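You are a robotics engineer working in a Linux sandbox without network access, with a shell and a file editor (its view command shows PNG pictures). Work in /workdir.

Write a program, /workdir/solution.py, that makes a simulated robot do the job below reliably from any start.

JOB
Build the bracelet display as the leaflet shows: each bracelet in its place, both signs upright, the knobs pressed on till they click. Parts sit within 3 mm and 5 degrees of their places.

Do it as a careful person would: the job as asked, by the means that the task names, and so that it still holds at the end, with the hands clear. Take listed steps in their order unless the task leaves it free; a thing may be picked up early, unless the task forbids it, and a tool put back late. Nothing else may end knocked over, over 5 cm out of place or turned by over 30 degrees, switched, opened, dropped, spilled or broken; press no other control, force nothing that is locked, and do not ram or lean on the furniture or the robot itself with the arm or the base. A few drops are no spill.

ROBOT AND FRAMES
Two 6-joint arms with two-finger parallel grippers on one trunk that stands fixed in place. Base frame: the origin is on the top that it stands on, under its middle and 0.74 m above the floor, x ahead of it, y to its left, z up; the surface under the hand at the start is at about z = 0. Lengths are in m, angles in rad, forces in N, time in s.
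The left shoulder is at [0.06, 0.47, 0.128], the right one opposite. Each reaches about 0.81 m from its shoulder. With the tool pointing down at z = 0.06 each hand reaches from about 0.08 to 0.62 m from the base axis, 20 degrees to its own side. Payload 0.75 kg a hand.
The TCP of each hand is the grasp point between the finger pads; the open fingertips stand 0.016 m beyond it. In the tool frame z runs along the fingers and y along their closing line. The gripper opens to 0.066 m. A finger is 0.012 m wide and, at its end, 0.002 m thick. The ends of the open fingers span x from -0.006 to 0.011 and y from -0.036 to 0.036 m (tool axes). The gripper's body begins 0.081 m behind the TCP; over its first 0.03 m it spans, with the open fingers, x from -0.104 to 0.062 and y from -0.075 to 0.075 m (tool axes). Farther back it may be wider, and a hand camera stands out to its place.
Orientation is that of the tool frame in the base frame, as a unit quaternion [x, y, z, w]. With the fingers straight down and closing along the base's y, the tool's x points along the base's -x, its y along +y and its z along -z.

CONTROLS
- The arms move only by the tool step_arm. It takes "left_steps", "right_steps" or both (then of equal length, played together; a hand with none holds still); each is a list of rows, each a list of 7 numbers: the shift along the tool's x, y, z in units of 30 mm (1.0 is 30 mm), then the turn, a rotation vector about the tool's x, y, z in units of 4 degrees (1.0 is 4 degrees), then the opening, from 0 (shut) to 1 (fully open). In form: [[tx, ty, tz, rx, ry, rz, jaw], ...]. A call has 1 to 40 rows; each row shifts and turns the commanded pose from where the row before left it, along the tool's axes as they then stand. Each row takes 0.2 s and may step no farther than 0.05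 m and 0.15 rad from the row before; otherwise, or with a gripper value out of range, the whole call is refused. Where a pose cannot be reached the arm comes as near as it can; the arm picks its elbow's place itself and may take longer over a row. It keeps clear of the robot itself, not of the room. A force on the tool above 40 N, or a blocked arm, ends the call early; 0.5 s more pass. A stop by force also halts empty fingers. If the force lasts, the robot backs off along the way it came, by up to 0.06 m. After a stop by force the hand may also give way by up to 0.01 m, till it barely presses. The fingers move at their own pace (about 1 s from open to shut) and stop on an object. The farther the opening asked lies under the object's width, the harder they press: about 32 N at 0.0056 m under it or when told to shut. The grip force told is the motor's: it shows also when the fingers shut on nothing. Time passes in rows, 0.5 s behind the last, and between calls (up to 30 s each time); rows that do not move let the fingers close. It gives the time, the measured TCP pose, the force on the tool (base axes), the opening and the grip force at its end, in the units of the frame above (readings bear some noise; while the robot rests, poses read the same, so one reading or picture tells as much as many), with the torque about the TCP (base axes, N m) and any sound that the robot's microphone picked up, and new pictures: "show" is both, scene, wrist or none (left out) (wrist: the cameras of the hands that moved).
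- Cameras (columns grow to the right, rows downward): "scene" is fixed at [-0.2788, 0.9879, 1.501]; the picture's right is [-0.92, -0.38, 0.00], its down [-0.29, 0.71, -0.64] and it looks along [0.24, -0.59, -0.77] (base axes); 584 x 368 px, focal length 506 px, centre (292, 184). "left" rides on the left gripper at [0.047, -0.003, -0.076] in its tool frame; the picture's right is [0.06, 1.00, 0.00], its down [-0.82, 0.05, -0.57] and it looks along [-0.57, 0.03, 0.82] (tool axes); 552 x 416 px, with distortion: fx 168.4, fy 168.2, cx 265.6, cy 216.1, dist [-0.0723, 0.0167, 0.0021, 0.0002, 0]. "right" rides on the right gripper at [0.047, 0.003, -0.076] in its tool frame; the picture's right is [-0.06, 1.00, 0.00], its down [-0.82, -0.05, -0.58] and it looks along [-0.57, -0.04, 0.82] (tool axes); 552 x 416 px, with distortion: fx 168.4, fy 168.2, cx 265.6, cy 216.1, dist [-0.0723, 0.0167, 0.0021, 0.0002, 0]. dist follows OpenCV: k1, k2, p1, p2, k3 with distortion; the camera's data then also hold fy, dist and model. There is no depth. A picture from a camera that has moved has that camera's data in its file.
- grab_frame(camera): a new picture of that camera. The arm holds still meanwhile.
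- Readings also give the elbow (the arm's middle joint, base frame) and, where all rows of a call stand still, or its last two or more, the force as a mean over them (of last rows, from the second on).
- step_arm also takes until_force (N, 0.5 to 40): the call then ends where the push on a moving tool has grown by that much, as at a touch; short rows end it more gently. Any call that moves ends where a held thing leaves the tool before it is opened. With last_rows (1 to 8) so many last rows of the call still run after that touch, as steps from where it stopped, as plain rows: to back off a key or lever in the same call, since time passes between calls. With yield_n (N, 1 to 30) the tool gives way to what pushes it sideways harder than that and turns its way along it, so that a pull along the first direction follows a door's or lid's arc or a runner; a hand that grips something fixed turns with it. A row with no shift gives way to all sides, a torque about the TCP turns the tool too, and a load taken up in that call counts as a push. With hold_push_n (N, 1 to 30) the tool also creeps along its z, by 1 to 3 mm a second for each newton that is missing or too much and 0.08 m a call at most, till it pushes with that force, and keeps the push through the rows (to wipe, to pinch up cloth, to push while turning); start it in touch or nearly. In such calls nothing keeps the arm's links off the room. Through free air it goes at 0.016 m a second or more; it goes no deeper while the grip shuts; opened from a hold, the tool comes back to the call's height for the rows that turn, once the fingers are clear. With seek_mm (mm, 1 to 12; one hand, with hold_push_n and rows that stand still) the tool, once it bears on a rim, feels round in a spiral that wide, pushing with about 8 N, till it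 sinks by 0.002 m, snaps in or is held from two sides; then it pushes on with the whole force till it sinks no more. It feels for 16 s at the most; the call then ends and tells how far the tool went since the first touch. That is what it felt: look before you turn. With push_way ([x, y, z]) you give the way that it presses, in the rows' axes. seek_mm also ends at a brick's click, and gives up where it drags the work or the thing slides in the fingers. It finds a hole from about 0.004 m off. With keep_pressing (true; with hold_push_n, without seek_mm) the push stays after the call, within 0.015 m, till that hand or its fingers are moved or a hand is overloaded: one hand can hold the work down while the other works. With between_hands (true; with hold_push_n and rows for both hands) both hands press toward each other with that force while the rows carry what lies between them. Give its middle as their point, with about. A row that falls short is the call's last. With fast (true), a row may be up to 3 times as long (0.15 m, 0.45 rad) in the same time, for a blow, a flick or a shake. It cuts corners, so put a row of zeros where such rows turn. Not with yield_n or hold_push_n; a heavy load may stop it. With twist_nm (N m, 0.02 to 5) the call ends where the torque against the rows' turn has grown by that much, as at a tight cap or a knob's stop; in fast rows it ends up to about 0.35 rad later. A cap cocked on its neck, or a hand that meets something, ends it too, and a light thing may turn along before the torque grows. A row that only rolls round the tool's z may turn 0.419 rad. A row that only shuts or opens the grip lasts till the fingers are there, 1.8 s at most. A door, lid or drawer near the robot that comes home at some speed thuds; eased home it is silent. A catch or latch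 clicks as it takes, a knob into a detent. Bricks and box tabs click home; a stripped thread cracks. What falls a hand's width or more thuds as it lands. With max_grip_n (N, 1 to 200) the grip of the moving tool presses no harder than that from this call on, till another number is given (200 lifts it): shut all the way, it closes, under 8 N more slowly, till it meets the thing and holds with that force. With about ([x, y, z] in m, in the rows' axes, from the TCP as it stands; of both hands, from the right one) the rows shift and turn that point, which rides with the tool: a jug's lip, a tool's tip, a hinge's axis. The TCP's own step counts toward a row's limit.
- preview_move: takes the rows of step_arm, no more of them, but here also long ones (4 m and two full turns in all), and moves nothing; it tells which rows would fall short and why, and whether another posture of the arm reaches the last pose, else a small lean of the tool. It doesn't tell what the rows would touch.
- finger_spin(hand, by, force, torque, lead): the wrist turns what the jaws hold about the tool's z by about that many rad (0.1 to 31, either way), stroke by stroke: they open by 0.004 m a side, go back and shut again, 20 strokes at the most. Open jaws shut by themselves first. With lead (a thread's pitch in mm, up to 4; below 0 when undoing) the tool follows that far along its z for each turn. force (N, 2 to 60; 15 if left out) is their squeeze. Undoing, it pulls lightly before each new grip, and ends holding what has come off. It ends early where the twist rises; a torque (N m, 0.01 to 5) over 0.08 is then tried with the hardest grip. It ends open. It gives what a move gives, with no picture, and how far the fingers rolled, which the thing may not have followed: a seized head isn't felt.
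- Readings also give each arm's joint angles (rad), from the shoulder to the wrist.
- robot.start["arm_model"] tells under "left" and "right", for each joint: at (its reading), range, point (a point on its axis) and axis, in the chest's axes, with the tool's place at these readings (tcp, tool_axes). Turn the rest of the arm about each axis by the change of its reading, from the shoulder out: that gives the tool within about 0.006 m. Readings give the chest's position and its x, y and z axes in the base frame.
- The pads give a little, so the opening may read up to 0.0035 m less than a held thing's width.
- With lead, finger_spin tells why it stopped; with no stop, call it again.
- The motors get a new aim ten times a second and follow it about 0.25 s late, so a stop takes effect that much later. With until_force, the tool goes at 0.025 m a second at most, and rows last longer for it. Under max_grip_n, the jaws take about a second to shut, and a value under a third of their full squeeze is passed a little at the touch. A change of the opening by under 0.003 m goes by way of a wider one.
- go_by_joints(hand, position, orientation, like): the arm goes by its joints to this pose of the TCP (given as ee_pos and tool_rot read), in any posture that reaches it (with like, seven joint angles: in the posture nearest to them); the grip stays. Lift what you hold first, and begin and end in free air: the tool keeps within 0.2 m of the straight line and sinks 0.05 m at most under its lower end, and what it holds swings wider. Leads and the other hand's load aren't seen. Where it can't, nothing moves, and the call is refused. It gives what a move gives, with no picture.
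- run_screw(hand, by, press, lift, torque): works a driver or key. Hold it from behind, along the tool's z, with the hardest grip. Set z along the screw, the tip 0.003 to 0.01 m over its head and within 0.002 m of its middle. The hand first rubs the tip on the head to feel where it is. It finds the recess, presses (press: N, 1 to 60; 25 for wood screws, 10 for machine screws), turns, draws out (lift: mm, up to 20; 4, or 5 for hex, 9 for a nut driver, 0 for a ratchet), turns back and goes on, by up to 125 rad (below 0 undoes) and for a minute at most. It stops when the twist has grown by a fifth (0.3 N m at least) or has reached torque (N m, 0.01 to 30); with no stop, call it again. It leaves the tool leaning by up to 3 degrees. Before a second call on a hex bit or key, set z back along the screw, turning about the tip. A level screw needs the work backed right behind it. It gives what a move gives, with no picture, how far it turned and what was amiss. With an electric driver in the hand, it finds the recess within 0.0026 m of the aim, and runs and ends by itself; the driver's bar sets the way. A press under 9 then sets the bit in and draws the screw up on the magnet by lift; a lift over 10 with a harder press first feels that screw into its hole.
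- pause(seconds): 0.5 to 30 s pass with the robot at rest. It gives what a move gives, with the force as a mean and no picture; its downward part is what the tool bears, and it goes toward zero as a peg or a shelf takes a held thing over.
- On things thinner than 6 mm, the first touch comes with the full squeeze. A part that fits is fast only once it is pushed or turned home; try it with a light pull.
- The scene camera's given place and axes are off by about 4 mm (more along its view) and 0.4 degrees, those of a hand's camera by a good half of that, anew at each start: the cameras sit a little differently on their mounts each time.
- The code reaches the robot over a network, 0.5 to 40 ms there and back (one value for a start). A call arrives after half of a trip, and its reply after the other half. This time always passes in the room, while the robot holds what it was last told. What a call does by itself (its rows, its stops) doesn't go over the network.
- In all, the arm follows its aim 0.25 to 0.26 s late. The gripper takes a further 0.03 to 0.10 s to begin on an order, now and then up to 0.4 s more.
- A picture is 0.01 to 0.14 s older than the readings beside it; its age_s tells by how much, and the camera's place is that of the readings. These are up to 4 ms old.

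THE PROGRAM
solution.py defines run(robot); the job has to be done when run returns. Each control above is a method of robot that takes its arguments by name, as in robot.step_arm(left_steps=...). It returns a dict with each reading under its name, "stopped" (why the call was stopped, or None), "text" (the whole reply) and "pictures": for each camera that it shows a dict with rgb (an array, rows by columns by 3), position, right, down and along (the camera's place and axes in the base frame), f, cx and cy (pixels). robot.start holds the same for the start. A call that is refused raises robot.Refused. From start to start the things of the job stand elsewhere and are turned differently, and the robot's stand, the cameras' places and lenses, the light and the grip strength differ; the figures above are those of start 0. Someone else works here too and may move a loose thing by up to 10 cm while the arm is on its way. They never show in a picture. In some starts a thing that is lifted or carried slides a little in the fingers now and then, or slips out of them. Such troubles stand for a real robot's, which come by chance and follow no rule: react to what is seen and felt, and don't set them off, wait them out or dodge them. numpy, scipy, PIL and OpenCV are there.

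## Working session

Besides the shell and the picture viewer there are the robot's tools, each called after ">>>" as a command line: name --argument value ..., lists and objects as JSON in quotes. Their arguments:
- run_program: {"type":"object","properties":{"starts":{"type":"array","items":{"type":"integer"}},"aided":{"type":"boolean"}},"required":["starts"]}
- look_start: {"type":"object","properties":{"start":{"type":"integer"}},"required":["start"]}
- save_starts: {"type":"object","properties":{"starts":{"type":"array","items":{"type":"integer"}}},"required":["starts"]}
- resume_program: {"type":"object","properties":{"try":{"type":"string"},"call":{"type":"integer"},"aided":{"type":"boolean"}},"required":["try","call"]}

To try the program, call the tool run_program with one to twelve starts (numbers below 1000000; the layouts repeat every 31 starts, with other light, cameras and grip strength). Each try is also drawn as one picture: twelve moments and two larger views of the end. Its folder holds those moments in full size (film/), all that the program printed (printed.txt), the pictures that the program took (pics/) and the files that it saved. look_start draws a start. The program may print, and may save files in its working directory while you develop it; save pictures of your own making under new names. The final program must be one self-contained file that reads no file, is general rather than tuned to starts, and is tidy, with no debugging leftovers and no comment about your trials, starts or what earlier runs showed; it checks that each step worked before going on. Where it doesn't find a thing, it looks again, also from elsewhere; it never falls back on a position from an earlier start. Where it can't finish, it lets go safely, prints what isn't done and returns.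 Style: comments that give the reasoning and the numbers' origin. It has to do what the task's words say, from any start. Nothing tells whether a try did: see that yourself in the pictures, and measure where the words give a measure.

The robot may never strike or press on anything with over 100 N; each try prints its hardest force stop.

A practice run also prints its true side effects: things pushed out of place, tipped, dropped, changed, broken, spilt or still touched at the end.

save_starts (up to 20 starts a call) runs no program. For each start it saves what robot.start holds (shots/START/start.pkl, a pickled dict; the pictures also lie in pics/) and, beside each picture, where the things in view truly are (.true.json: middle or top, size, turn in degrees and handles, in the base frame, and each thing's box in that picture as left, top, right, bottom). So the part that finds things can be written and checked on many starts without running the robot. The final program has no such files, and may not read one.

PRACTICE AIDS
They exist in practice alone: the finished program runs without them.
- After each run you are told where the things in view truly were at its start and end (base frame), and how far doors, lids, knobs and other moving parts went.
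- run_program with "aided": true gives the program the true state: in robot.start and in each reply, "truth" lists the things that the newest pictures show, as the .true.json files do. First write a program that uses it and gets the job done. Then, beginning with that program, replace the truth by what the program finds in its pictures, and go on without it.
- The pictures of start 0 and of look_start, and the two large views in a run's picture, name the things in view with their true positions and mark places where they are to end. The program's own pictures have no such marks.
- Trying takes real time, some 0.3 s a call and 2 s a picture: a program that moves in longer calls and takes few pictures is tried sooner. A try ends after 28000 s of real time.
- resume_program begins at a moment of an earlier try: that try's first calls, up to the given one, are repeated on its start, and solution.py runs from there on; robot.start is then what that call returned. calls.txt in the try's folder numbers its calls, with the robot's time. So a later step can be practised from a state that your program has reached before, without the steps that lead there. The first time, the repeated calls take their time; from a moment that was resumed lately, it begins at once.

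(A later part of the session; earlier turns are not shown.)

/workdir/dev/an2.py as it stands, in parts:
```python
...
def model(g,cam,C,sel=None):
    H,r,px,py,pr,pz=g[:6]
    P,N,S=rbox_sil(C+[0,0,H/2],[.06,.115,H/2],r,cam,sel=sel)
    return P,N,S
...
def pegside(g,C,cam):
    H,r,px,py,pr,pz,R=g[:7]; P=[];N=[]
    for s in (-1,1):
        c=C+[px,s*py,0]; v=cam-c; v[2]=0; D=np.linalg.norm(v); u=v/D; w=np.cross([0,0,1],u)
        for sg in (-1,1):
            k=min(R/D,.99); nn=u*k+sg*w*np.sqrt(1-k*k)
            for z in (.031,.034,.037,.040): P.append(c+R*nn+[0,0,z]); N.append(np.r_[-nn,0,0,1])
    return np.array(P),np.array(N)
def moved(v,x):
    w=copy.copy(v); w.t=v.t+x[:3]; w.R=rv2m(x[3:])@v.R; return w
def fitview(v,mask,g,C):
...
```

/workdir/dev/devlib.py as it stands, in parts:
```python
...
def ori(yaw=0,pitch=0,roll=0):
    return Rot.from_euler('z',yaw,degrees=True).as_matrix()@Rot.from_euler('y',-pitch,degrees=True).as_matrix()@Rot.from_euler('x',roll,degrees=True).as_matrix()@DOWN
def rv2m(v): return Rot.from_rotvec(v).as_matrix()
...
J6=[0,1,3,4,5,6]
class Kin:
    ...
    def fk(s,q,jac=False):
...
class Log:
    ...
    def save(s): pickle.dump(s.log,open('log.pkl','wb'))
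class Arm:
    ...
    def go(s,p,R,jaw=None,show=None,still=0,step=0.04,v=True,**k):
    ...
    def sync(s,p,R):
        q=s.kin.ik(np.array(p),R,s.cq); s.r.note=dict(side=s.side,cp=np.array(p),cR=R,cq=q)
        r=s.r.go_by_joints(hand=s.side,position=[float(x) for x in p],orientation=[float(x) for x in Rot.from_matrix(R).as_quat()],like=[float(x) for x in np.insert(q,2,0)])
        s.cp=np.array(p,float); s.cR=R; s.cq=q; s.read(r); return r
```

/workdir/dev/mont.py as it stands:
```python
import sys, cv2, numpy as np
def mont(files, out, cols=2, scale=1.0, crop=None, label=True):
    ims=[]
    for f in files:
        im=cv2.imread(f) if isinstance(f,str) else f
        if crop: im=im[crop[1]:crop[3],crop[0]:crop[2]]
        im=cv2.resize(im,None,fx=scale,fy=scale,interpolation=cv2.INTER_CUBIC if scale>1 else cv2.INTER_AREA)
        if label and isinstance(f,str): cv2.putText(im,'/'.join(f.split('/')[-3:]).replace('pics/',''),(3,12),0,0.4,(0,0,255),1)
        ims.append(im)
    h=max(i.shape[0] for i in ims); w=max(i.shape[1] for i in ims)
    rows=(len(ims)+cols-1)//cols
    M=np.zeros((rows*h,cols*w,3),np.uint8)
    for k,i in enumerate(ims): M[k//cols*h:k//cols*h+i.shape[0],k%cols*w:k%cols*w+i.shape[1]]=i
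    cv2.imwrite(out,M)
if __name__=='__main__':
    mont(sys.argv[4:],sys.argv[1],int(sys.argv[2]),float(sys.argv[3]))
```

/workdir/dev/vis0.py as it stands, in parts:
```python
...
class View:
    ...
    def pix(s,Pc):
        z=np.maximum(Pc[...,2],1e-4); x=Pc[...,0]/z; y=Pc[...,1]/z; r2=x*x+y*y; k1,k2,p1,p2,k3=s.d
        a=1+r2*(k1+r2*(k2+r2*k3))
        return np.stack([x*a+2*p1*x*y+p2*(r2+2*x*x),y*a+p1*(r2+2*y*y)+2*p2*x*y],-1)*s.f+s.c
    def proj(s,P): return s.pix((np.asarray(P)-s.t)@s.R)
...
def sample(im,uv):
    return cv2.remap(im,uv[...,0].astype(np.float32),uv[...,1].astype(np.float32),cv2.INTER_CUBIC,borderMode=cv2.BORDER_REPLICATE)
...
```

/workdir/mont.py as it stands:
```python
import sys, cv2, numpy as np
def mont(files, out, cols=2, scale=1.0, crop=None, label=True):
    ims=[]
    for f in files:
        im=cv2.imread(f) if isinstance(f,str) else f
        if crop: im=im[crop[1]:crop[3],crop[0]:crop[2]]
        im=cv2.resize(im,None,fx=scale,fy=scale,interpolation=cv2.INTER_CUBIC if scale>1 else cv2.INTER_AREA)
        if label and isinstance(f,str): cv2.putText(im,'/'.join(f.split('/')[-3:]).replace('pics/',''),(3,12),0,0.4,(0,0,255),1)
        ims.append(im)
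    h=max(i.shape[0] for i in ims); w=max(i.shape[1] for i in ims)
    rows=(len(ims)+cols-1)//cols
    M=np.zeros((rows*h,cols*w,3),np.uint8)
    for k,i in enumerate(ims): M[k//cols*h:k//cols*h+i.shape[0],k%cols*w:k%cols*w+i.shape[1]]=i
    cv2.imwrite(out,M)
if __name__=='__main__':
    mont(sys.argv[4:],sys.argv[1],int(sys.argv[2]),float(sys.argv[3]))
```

View /workdir/tmp/a.png

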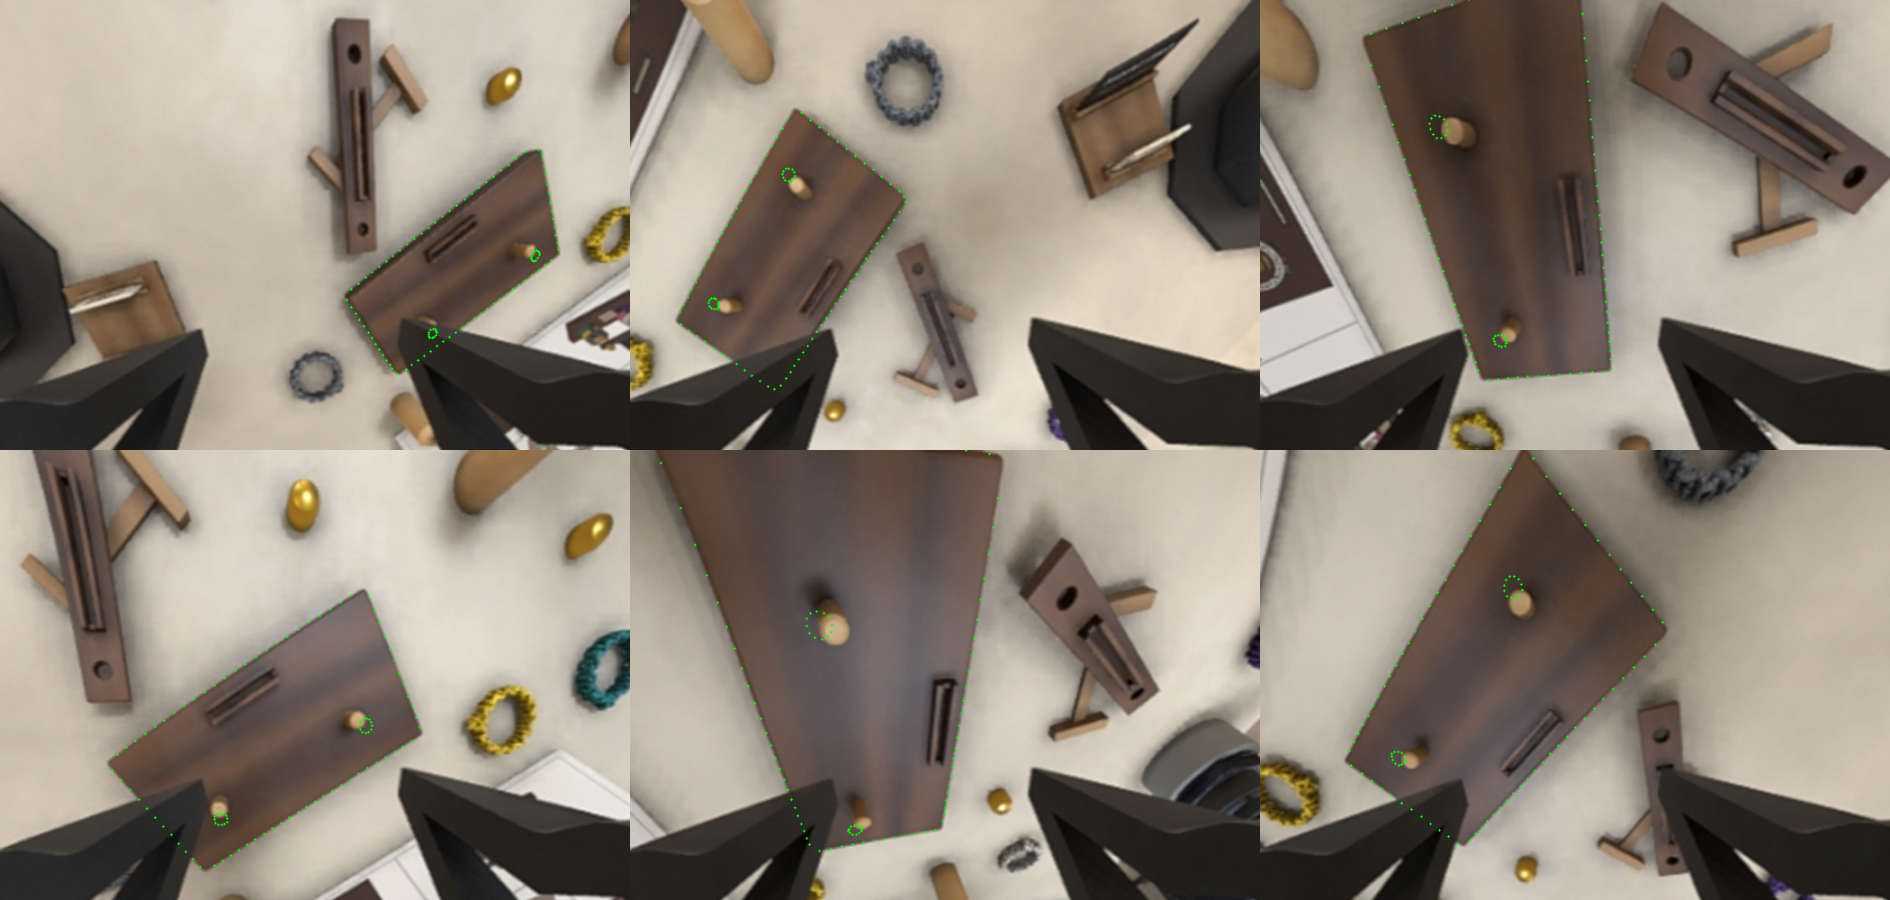

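```bash
cd /workdir; cat > dev/an3.py <<'E'
from an2 import *
from scipy.sparse import lil_matrix
out=pickle.load(open('tmp/basefits.pkl','rb'))
g=np.array([.02,.002,.015,.06,.005,.044,.006,0.])
masks={}
for o in out: masks.setdefault((o['run'],o['side']),[]).append(o['v'].rgb.max(2))
masks={k:cv2.dilate((np.percentile(np.array(a),85,axis=0)<110).astype(np.uint8),np.ones((9,9))) for k,a in masks.items()}
def pts(o,g,x):
    w=moved(o['v'],x); P,N,S=model(g,w.t,o['C'],o['info']['S']); P2,N2=pegside(g,o['C'],w.t); return w.proj(np.vstack([P,P2]))
for it in range(2):
    for o in out:
        o['x'],o['info']=fitview(o['v'],masks[o['run'],o['side']],g,o['C'])
    good=[o for o in out if o['info']['cnt']>55 and np.abs(o['x'][3:]).max()<.12]
    def res(o,g,x):
        i=o['info']; return (((pts(o,g,x)-i['e'])*i['n']).sum(1)+g[7]*1e3)[i['ok']]
    idx=[0,1,2,3,6,7]
    for k in range(3):
        A=np.zeros((6,6)); b=np.zeros(6); keep=[]
        for o in good:
            r=res(o,g,o['x']); Jx=np.array([(res(o,g,o['x']+1e-6*e)-r)/1e-6 for e in np.eye(6)]).T; Jg=np.array([(res(o,g+1e-6*np.eye(8)[j],o['x'])-r)/1e-6 for j in idx]).T
            w=1/(1+(r/.3)**2); H=np.linalg.inv(Jx.T@(w[:,None]*Jx)); B=Jx.T@(w[:,None]*Jg)
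            A+=Jg.T@(w[:,None]*Jg)-B.T@H@B; b+=Jg.T@(w*r)-B.T@H@Jx.T@(w*r); keep.append((H,B,Jx.T@(w*r))); o['cov']=H*.2**2
        d=-np.linalg.solve(A,b); g[idx]+=d
        for o,(H,B,c) in zip(good,keep): o['x']=o['x']-H@(c+B@d)
        print(g*1e3,len(good))
pickle.dump(good,open('tmp/basefits2.pkl','wb'))
E
python3 dev/an3.py
cat > dev/an4.py <<'E'
from an2 import *
good=pickle.load(open('tmp/basefits2.pkl','rb'))
MOUNT={}
def grav(K,q):
    """rough gravity torques from point masses"""
    p,R,J=K.fk(q,True); ax=J[3:].T
    Rr=np.eye(3); t=np.zeros(3); pts=[]
    for i in range(6):
        pts.append(Rr@K.pt[i]+t); Ri=rv2m(K.ax[i]*(q[i]-K.at[i])); t=t+Rr@(K.pt[i]-Ri@K.pt[i]); Rr=Rr@Ri
    ms=[(1,.8,pts[1]*.3+pts[2]*.7),(2,.32,(pts[2]+pts[3])/2),(3,.41,pts[3]*.5+pts[4]*.5),(4,.12,pts[5]),(5,.6,p+R@[0,0,-.11])]
    return np.array([sum(m*9.81*np.cross(c-pts[j],[0,0,-1])@ax[j] for l,m,c in ms if l>=j) for j in range(6)])
groups={}
for o in good: groups.setdefault((o['run'],o['side']),[]).append(o)
prev={}
for key,os_ in groups.items():
    side=key[1]; K=Kin(os_[0]['start'],side)
    for o in os_:
        r=o['r']; p=np.array(r[side+'_ee_pos']); R=Rot.from_quat(r[side+'_tool_rot']).as_matrix(); q=np.array(r[side+'_joint angles'])[J6]
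        o['q']=q; o['tau']=grav(K,q); o['K']=K; o['J']=K.fk(q,True)[2]; o['p']=p; o['R']=R; o['lag']=o['note']['cq']-q
def fit(mode,verbose=False):
    tot=[]
    for key,os_ in groups.items():
        A=[];b=[];W=[]
        for o in os_:
            J=o['J'].copy(); lever=o['v'].t-o['p']; J[:3]+=np.cross(J[3:].T,lever).T
            M=np.zeros((6,6)); M[:3,:3]=o['R']; M[3:,3:]=o['R']
            cols=[J,M]; pri=[.03]*6+[.003]*3+[.005]*3
            if 'g' in mode: cols.append(J*o['tau']); pri+=[.03]*6
            if 's' in mode: cols.append(J*np.tanh(o['tau']/.05)); pri+=[.02]*6
            if 'l' in mode: cols.append(J*np.tanh(o['lag']/.003)); pri+=[.01]*6
            if 'b' in mode: cols.append(np.eye(6)[:,[0,1,2,5]]); pri+=[.001]*3+[.005]
            A.append(np.hstack(cols)); b.append(o['x']); W.append(np.linalg.cholesky(np.linalg.inv(o['cov']+np.diag([.0005**2]*3+[.002**2]*3))).T)
        pri=np.array(pri); w=np.ones(len(A))
        for it in range(5):
            AA=np.vstack([wi*L@a for wi,L,a in zip(w,W,A)]+[np.diag(1/pri)]); bb=np.concatenate([wi*L@x for wi,L,x in zip(w,W,b)]+[0*pri])
            s=np.linalg.lstsq(AA,bb,rcond=None)[0]; E=np.array([x-a@s for a,x in zip(A,b)]); chi=np.array([np.linalg.norm(L@e) for L,e in zip(W,E)]); w=1/np.sqrt(1+(chi/5)**2)
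        for o,e in zip(os_,E):
            o['e']=e; tot.append(np.r_[e[:3]+np.cross(e[3:],o['C']+[0,0,.03]-o['v'].t),e[3:],np.linalg.norm(e[:3])])
        if verbose: print(key,np.round(s*1e3,1).tolist(),np.median(chi).round(1))
    tot=np.array(tot); print(mode,'med abs at base mm',np.median(abs(tot[:,:3]),0)*1e3,'rot mrad',np.median(abs(tot[:,3:6]),0)*1e3,'90%',np.percentile(abs(tot[:,:6]),90,axis=0)*1e3)
if __name__=='__main__':
    for m in ('','b','gb','sb','gsb','glb','gslb'): fit(m)
    fit('gb',True)
    print(np.array([o['tau'] for o in good[:5]]))
E
python3 dev/an4.py
```

```text
[20.33  2.84 14.45 61.44  5.   44.    5.85 -0.06] 200
[20.28  3.41 14.17 61.92  5.   44.    5.9  -0.02] 200
[20.28  3.55 14.06 62.06  5.   44.    5.92 -0.01] 200
[20.15  3.48 13.93 62.18  5.   44.    5.95  0.01] 212
[20.12  3.47 13.89 62.21  5.   44.    5.96  0.01] 212
[20.11  3.48 13.88 62.23  5.   44.    5.96  0.01] 212
 med abs at base mm [0.37 0.3  0.43] rot mrad [1.9  3.79 1.36] 90% [ 0.99  1.03  1.45  5.63 11.19  3.42]
b med abs at base mm [0.23 0.23 0.38] rot mrad [1.58 3.08 0.96] 90% [ 0.74  0.78  1.08  5.24 10.61  2.6 ]
gb med abs at base mm [0.26 0.23 0.32] rot mrad [1.38 3.07 1.01] 90% [ 0.77  0.74  1.07  5.18 10.85  2.68]
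sb med abs at base mm [0.26 0.24 0.39] rot mrad [1.47 3.   1.  ] 90% [ 0.7   0.77  1.06  4.93 10.54  2.62]
gsb med abs at base mm [0.24 0.22 0.33] rot mrad [1.39 3.15 1.01] 90% [ 0.77  0.78  1.08  5.4  10.79  2.65]
glb med abs at base mm [0.21 0.24 0.29] rot mrad [1.41 3.11 0.97] 90% [ 0.79  0.83  0.98  5.46 11.09  2.56]
gslb med abs at base mm [0.21 0.21 0.29] rot mrad [1.34 3.05 0.98] 90% [ 0.76  0.81  0.96  5.49 11.06  2.48]
('0', 'right') [-16.4, 5.1, -1.5, 52.6, 19.5, -13.0, 1.3, -0.9, -3.5, 0.7, -4.5, -0.3, 0.0, -0.4, -3.0, -10.8, -0.5, 0.0, 0.0, -3.4, -3.2, 0.9] 1.6
('0', 'left') [-13.9, -7.3, -17.0, 35.3, 26.4, -8.2, 0.8, 0.4, -2.3, 1.3, -5.3, 0.3, -0.0, 1.0, 2.5, -0.9, -0.9, 0.0, 0.8, 2.3, -0.7, -4.5] 2.7
('1', 'right') [14.1, 0.8, 0.1, -42.8, -4.3, 22.3, -4.0, 1.0, 1.4, -0.4, -0.3, 0.6, -0.0, 0.2, -0.5, -3.0, -0.3, -0.0, -1.8, 0.5, -2.0, -3.1] 1.8
('1', 'left') [5.2, 3.4, 22.3, -7.3, -6.6, -45.8, 1.5, 0.2, -0.4, -2.6, -6.2, 1.3, -0.0, 0.5, -6.7, -2.9, 1.2, 0.0, -1.7, -0.1, -0.6, 5.7] 1.7
('2', 'right') [5.5, -0.3, 6.3, -15.8, -7.5, 54.7, -1.3, 0.0, 1.3, -3.0, -8.8, 1.6, -0.0, -0.0, -0.5, -6.4, -2.4, 0.1, -0.8, -0.6, -2.0, -0.8] 1.6
('2', 'left') [5.6, -11.2, -18.8, 5.9, -25.6, -0.3, 2.9, 3.3, -0.5, -3.7, -6.6, -0.3, 0.0, 1.0, 5.8, 0.5, -9.6, -0.1, -2.3, 2.3, -1.6, 1.0] 2.1
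('4', 'right') [21.6, 5.8, 3.8, -60.0, -1.0, -54.1, 1.6, -2.4, 0.2, -1.5, -2.3, -1.0, 0.0, 0.3, -4.5, 0.7, 7.1, -0.0, -3.0, 0.7, -2.0, -1.9] 1.6
('4', 'left') [7.6, -2.0, -12.8, -19.8, -0.2, -44.3, -0.2, -1.8, -0.4, -3.3, -0.4, 1.5, -0.0, 0.3, 3.5, 4.3, -0.1, 0.0, -0.8, -0.8, -0.3, 1.1] 1.0
('35', 'right') [28.0, 12.7, 2.4, -65.6, -1.7, -51.8, 0.2, -0.7, -2.2, -2.8, -1.8, -1.4, -0.0, -1.2, -3.9, 5.8, 0.6, -0.0, -1.5, 0.9, -1.4, -4.2] 3.4
('35', 'left') [7.5, -1.4, -11.2, -22.2, 2.6, -40.3, -1.7, 2.4, 1.4, -4.0, -0.6, 0.8, -0.0, 0.9, 0.9, 4.3, 3.0, 0.0, -0.6, -0.3, 0.0, 3.3] 1.8
('47', 'right') [19.8, 8.3, 7.3, -49.7, -0.6, -14.9, 1.2, 0.4, 1.6, 2.7, -3.2, -0.4, -0.0, 0.1, -2.6, -6.5, 1.5, 0.1, -1.0, 1.1, -1.4, -7.8] 2.5
('47', 'left') [1.7, 2.3, -16.0, -13.9, 32.8, -46.4, -3.0, 2.3, 1.5, -4.7, -3.6, 1.0, 0.0, 0.2, 2.3, -2.3, 1.7, 0.0, 1.1, 1.1, -0.9, -0.4] 1.4
gb med abs at base mm [0.26 0.23 0.32] rot mrad [1.38 3.07 1.01] 90% [ 0.77  0.74  1.07  5.18 10.85  2.68]
[[ 0.    2.15  3.58 -0.02  0.15 -0.  ]
 [ 0.    5.92  3.3   0.19 -0.12 -0.  ]
 [ 0.    6.87  3.47  0.1   0.04  0.  ]
 [ 0.    6.63  3.53 -0.1   0.09 -0.  ]
 [ 0.    6.61  3.33 -0.23 -0.03 -0.  ]]
```

```bash
cd /workdir
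cat > solution.py <<'E'
import sys; sys.path.insert(0,'/workdir/dev')
from devlib import *
def run(robot):
    rb=Log(robot); t0=time.time()
    try:
        L=Arm(rb,'left'); R=Arm(rb,'right')
        L.sync([0.2,0.33,0.25],ori(0))
        R.sync([0.4,-0.45,0.2],ori(0))
        R.go([0.45,-0.45,0.2],ori(0,35),v=False)
        for jaw in (1,.7,.4,.2,0):
            R.go(R.cp,R.cR,jaw=jaw,still=6,show='wrist',v=False)
        R.go([0.35,-0.3,0.2],ori(0),jaw=1,v=False)
        L.go([0.3,0.2,0.2],ori(0),v=False)
        if robot.start.get('truth'):
            # leaflet close-ups, and the fingers seen from the other hand
            for p in ([0.53,-0.10,0.10],[0.545,-0.12,0.105],[0.53,-0.04,0.10]):
                R.go([0.50,p[1],0.2],ori(10,35),v=False)
                R.go(p,ori(10,35),still=2,show='wrist',v=False)
                R.go([0.50,p[1],0.2],ori(10,35),v=False)
            R.go([0.3,-0.1,0.2],ori(0),v=False)
            L.go([0.3,0.08,0.25],ori(-90,35),v=False)
            for y in (0,45,90,135):
                R.go([0.3,-0.1,0.17],ori(y),still=2,v=False); rb.grab_frame(camera='left')
            R.go([0.3,-0.1,0.17],ori(90),jaw=0,still=6,v=False); rb.grab_frame(camera='left')
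    finally: rb.save()
E
cat > dev/an5.py <<'E'
from an4 import *
import glob
D=[]
for f in sorted(glob.glob('runs/00[56]*/log.pkl')):
    log=pickle.load(open(f,'rb')); K={s:Kin(log[0][2],s) for s in ('left','right')}; last={}
    for n,k,r,note in log[1:]:
        if n!='step_arm' or not note: continue
        side=note['side']; q=np.array(r[side+'_joint angles'])[J6]
        if side in last and '006' in f:
            # direction of the last row
            row=np.array([x for x in k[side+'_steps'] if any(x[:6])][-1]); R=note['cR']
            d=np.linalg.solve(K[side].fk(note['cq'],True)[2],np.r_[R@row[:3]*.03,R@np.radians(row[3:6]*4)])
            D.append((f,side,d,note['cq']-q,grav(K[side],q),note['cq']-last[side]))
        last[side]=q
d=np.array([x[2] for x in D]); lag=np.array([x[3] for x in D]); tau=np.array([x[4] for x in D]); tot=np.array([x[5] for x in D])
for j in range(6):
    ok=(abs(d[:,j])>.012)&(abs(tot[:,j])>.08)&(d[:,j]*tot[:,j]>0); s=np.sign(d[ok,j]); t=tau[ok,j]
    A=np.c_[t,s,s*abs(t)] if j not in (0,5) else np.c_[s]
    c=np.linalg.lstsq(A,lag[ok,j],rcond=None)[0]; print(j,ok.sum(),c*1e3,'res',np.std(lag[ok,j]-A@c)*1e3,'tau',t.min().round(2),t.max().round(2))
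    e=lag[ok,j]-A@c; keys=[(x[0],x[1]) for x,o in zip(D,ok) if o]
    print('   per arm',np.array([np.mean([(a*b) for a,b,kk in zip(e,s,keys) if kk==k]) for k in sorted(set(keys))])*1e3)
E
python3 dev/an5.py
```

```text
0 111 [3.24] res 3.2428926853110176 tau 0.0 0.0
   per arm [-0.79  0.92 -0.45 -0.1  -3.    1.65 -1.39 -0.18 -2.17 -0.29 -0.95 -0.67]
1 105 [-3.51 11.68  1.23] res 5.810107946275268 tau 3.0 8.8
   per arm [ 5.46 -0.94  6.5  -1.57  4.16 -2.27  5.29 -1.09 -0.87 -0.24 -0.11 -0.52]
2 114 [-1.45 -8.44  5.27] res 9.51312955574606 tau 3.29 3.77
   per arm [ 7.38 -0.54 10.03 -3.15  3.96 -2.63  2.48 -2.96 -4.86 -0.59  1.34 -0.47]
3 126 [-14.52   2.56   2.44] res 2.738687001732225 tau -0.31 0.3
   per arm [ 0.2   0.97  1.68 -1.12  0.38  0.47 -1.34 -1.37 -1.1  -0.38  2.86  0.8 ]
4 99 [5.08 1.98 5.29] res 6.608309779805919 tau -0.05 0.31
   per arm [ 4.66  1.47  5.4  -2.72  3.38 -1.6   3.88 -1.42 -2.92 -0.99 -2.21 -1.47]
5 207 [3.63] res 5.342013617401196 tau -0.0 0.0
   per arm [ 1.44  0.75 -0.93 -1.15 -1.62  0.38  0.07 -0.17 -1.   -0.15  1.12  0.79]
```

>>> run_program --starts '[1]' --aided true

```text
start 1: the program ran to its end; ended at 46 s after 31 calls; force stops 0; side effects: none; picture: runs/007_start1/film.png
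truly, at the start (base frame, m): display base middle [0.36, -0.08, 0.022], turned -90.0 degrees; display roll middle [0.331, 0.099, 0.049], turned -128.0 degrees; display roll middle [0.395, -0.488, 0.049], turned -115.0 degrees; purple bracelet middle [0.204, -0.208, 0.009], turned 177.0 degrees; teal bracelet middle [0.152, 0.125, 0.009], turned 76.0 degrees; pink bracelet middle [0.312, -0.274, 0.009], turned 80.0 degrees; yellow bracelet middle [0.363, 0.237, 0.009], turned -69.0 degrees; white bracelet middle [0.464, 0.107, 0.009], turned -1.0 degrees; grey bracelet middle [0.262, -0.474, 0.009], turned -71.0 degrees; top bar middle [0.162, -0.035, 0.02], turned 94.0 degrees; header sign middle [0.197, -0.332, 0.035], turned -113.0 degrees; price sign middle [0.142, -0.309, 0.03], turned -113.0 degrees; brass knob middle [0.522, 0.17, 0.011], turned 114.0 degrees; brass knob middle [0.468, 0.033, 0.011], turned 40.0 degrees; hand crank middle [0.404, 0.32, 0.031], turned -180.0 degrees; bar rest middle [0.196, -0.089, 0.006], turned -66.0 degrees
truly, at the end (base frame, m): display base middle [0.36, -0.08, 0.022], turned -90.0 degrees; display roll middle [0.331, 0.099, 0.049], turned -128.0 degrees; display roll middle [0.395, -0.488, 0.049], turned -115.0 degrees; purple bracelet middle [0.204, -0.208, 0.009], turned 177.0 degrees; teal bracelet middle [0.152, 0.125, 0.009], turned 76.0 degrees; pink bracelet middle [0.312, -0.274, 0.009], turned 80.0 degrees; yellow bracelet middle [0.363, 0.237, 0.009], turned -69.0 degrees; white bracelet middle [0.464, 0.107, 0.009], turned -1.0 degrees; grey bracelet middle [0.262, -0.474, 0.009], turned -71.0 degrees; top bar middle [0.162, -0.035, 0.02], turned 94.0 degrees; header sign middle [0.197, -0.332, 0.035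], turned -113.0 degrees; price sign middle [0.142, -0.309, 0.03], turned -113.0 degrees; brass knob middle [0.468, 0.033, 0.011], turned 40.0 degrees; bar rest middle [0.196, -0.089, 0.006], turned -66.0 degrees; sign holder middle [0.17, -0.321, 0.01], turned -113.0 degrees; leaflet middle [0.625, -0.083, 0.133], turned -92.0 degrees
```

```bash
cd /workdir; ls runs/007_start1/pics/*.png | xargs -n1 basename | tr '\n' ' '; python3 - <<'E'
import cv2,glob
from mont import mont
R=sorted(glob.glob('runs/007_start1/pics/*_right.png'))[1:]; L=sorted(glob.glob('runs/007_start1/pics/*_left.png'))[1:]
mont([R[0],R[2],R[4]]+L[0:5]+[R[7]],'tmp/a.png',3,1)
mont([cv2.imread(f)[:260,60:480][::-1,::-1].copy() for f in R[5:7]],'tmp/b.png',2,2.2)
E
```

```text
000_left.png 000_right.png 000_scene.png 004_right.png 006_right.png 007_right.png 008_right.png 010_right.png 015_right.png 019_right.png 022_right.png 029_left.png 031_left.png 034_left.png 036_left.png 039_left.png 
```

View /workdir/tmp/a.png

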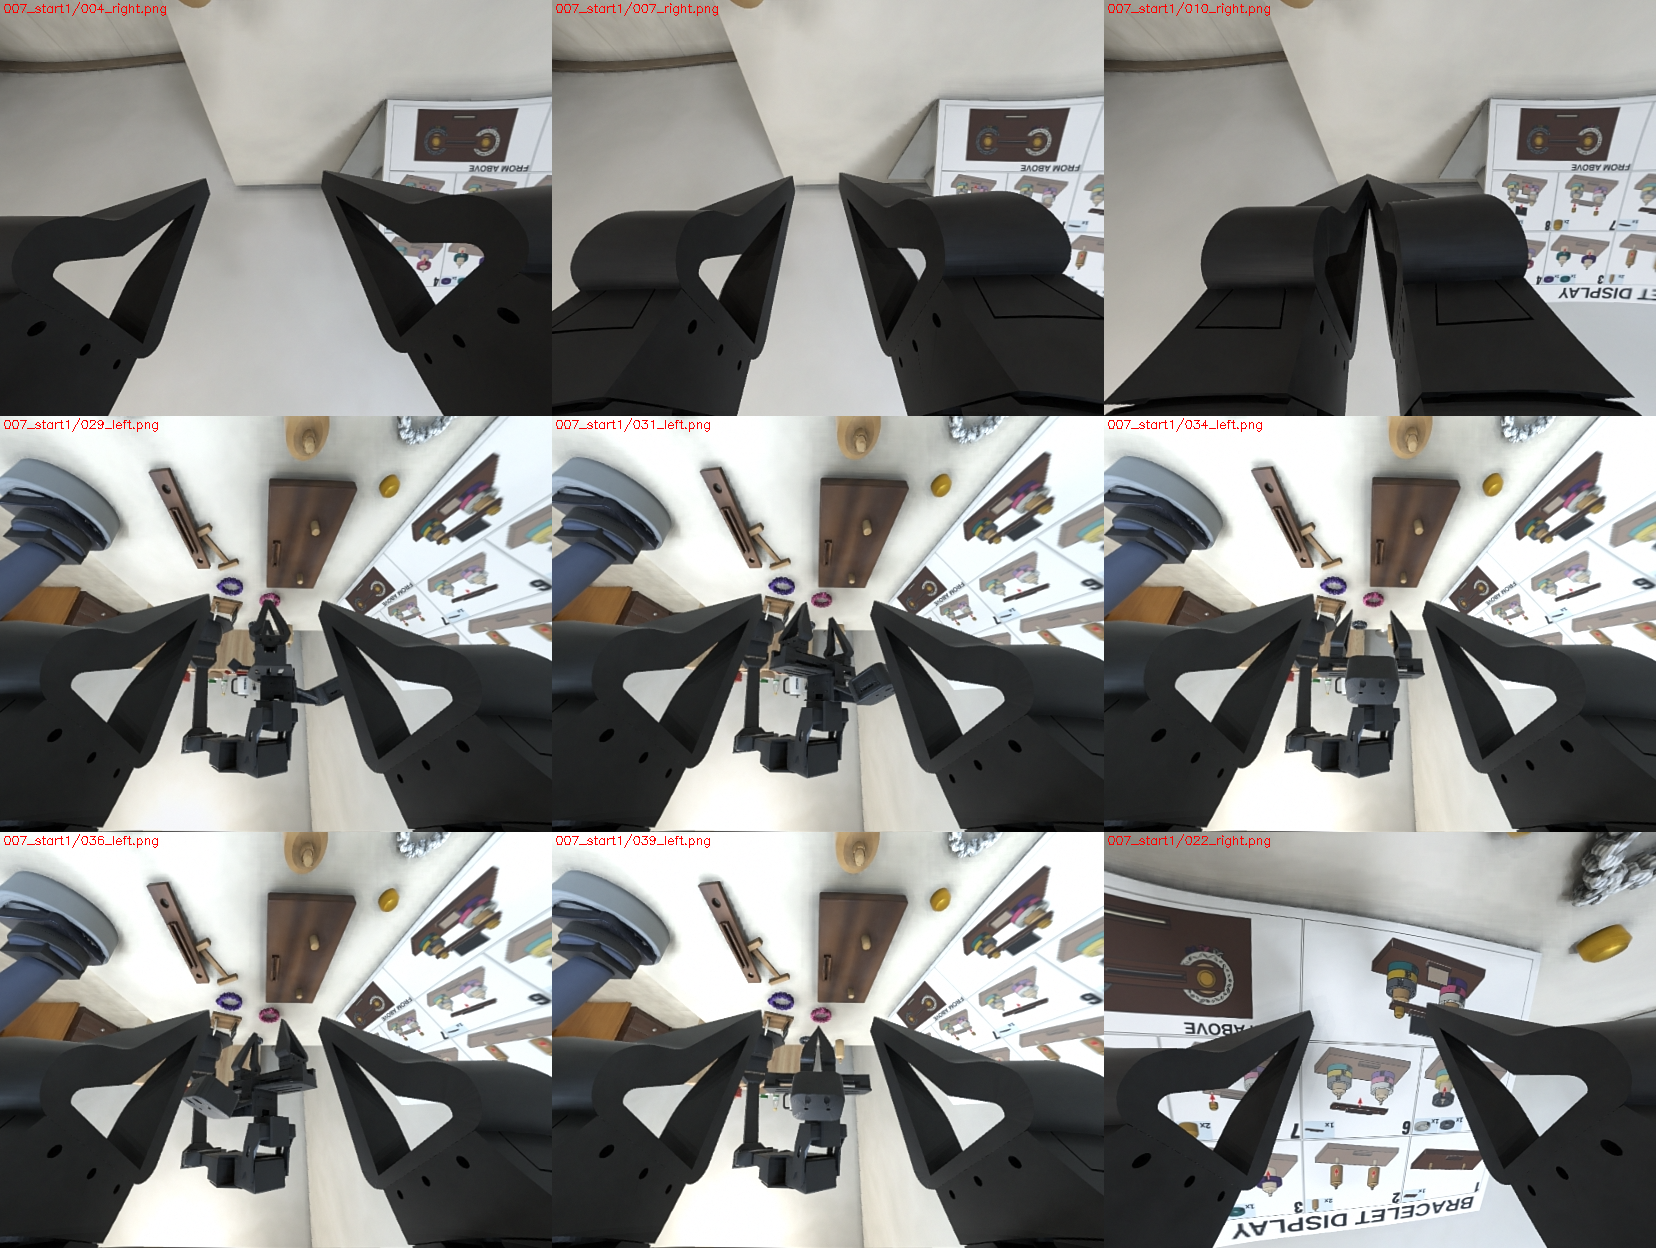

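View /workdir/tmp/b.png

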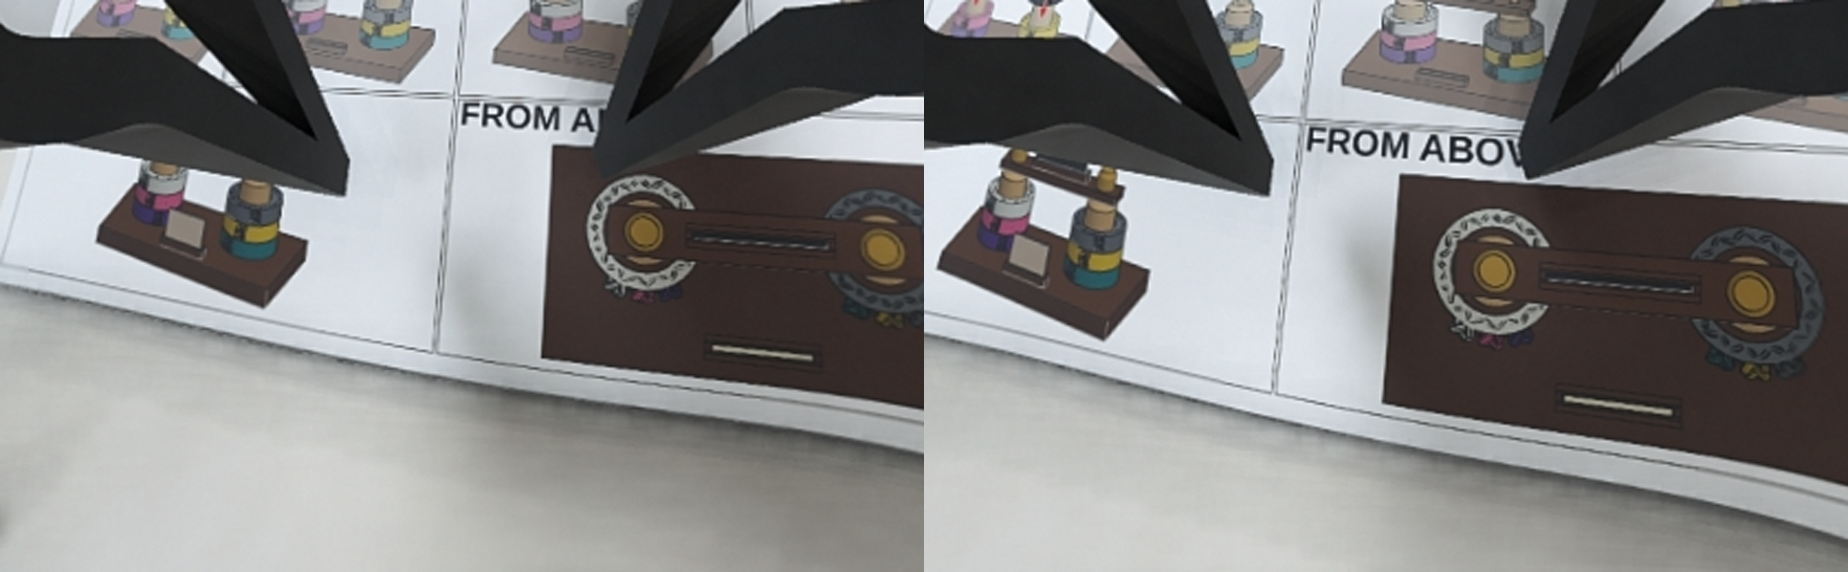

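```bash
cd /workdir; cat > dev/an6.py <<'E'
from vis0 import *
from mont import mont
log=pickle.load(open('runs/007_start1/log.pkl','rb'))
pics=[r['pictures']['right'] for n,k,r,_ in log[1:] if 'right' in r.get('pictures',{})]
v=View(pics[6])
# corners of the dark rectangle read from the zoomed picture (rotated by 180)
def back(x,y): return (479-(x-924)/2.2, 259-y/2.2)
und=cv2.undistort(v.rgb,np.array([[v.f[0],0,v.c[0]],[0,v.f[1],v.c[1]],[0,0,1]]),v.d,None,np.array([[400,0,700],[0,400,600],[0,0,1.]]))
xs,ys=np.meshgrid(np.arange(1100),np.arange(700)); Pc=np.stack([(xs-700)/400,(ys-600)/400,np.ones_like(xs)],-1); und=sample(v.rgb,v.pix(Pc))
m=((und.mean(2)<95)&(und[...,0].astype(int)-und[...,2]>6)).astype(np.uint8); m=cv2.morphologyEx(m,cv2.MORPH_OPEN,np.ones((5,5)))
c=max(cv2.findContours(m,cv2.RETR_EXTERNAL,cv2.CHAIN_APPROX_NONE)[0],key=cv2.contourArea); q=cv2.approxPolyDP(cv2.convexHull(c),15,True)[:,0]; print(q)
q=q[np.argsort(np.arctan2(*(q-q.mean(0)).T[::-1]))]
H=cv2.getPerspectiveTransform(q.astype(np.float32),np.float32([[230,120],[0,120],[0,0],[230,0]])*6+30)
w=cv2.warpPerspective(und,H,(230*6+60,120*6+60),flags=cv2.INTER_CUBIC)
w=(255*(w/255.)**.6).astype(np.uint8)[:,:,::-1].copy()
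for x in range(-110,111,10): cv2.line(w,(30+(115+x)*6,0),(30+(115+x)*6,25),(255,0,0)); cv2.putText(w,str(x),(20+(115+x)*6,38),0,.4,(255,255,0))
for y in range(-60,61,10): cv2.line(w,(0,30+(60+y)*6),(25,30+(60+y)*6),(255,0,0)); cv2.putText(w,str(y),(30,34+(60+y)*6),0,.4,(255,255,0))
cv2.imwrite('tmp/a.png',w)
L=[r['pictures']['left']['rgb'] for n,k,r,_ in log[1:] if 'left' in r.get('pictures',{})]
mont([(255*(L[i][170:370,170:350][::-1,::-1,::-1]/255.)**.6).astype(np.uint8) for i in (0,2,4)],'tmp/b.png',3,3)
E
python3 dev/an6.py
```

```text
[[101 134]
 [708 252]
 [690 510]
 [155 467]]
```

View /workdir/tmp/a.png

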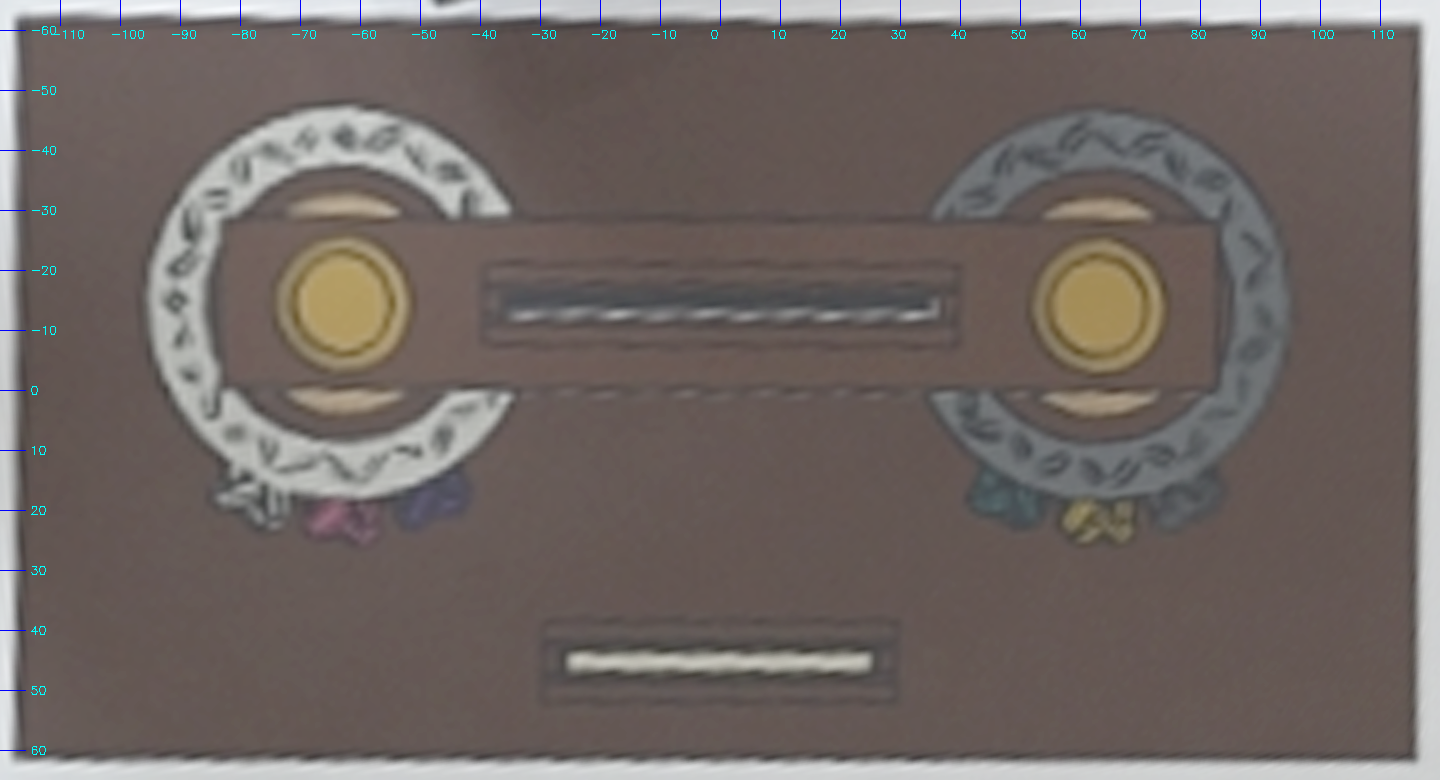

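View /workdir/tmp/b.png

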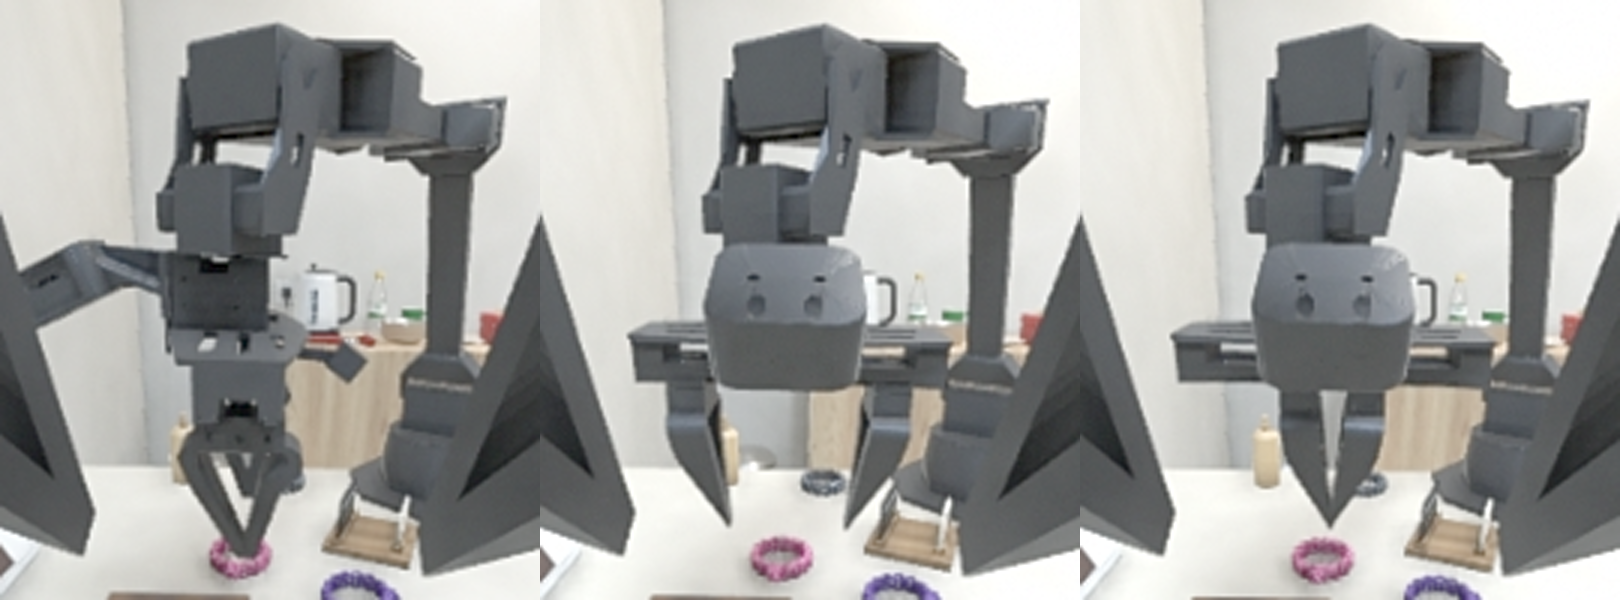

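```bash
cd /workdir
python3 - <<'E'
import cv2,glob,numpy as np
from mont import mont
R=sorted(glob.glob('runs/007_start1/pics/*_right.png'))[1:]
def z(f,x0,x1):
    im=cv2.resize((255*(cv2.imread(f)[150:416,x0:x1]/255.)**.5).astype(np.uint8),None,fx=3,fy=3,interpolation=cv2.INTER_CUBIC)
    for x in range(x0,x1,20): cv2.line(im,((x-x0)*3+1,0),((x-x0)*3+1,800),(0,200,0)); cv2.putText(im,str(x),((x-x0)*3+2,10),0,.35,(0,0,255))
    for y in range(160,416,20): cv2.line(im,(0,(y-150)*3+1),(999,(y-150)*3+1),(0,200,0)); cv2.putText(im,str(y),(0,(y-150)*3),0,.35,(0,0,255))
    return im
mont([z(R[0],0,240),z(R[2],0,260)],'tmp/a.png',2,1)
E
```

```text
(no output)
```

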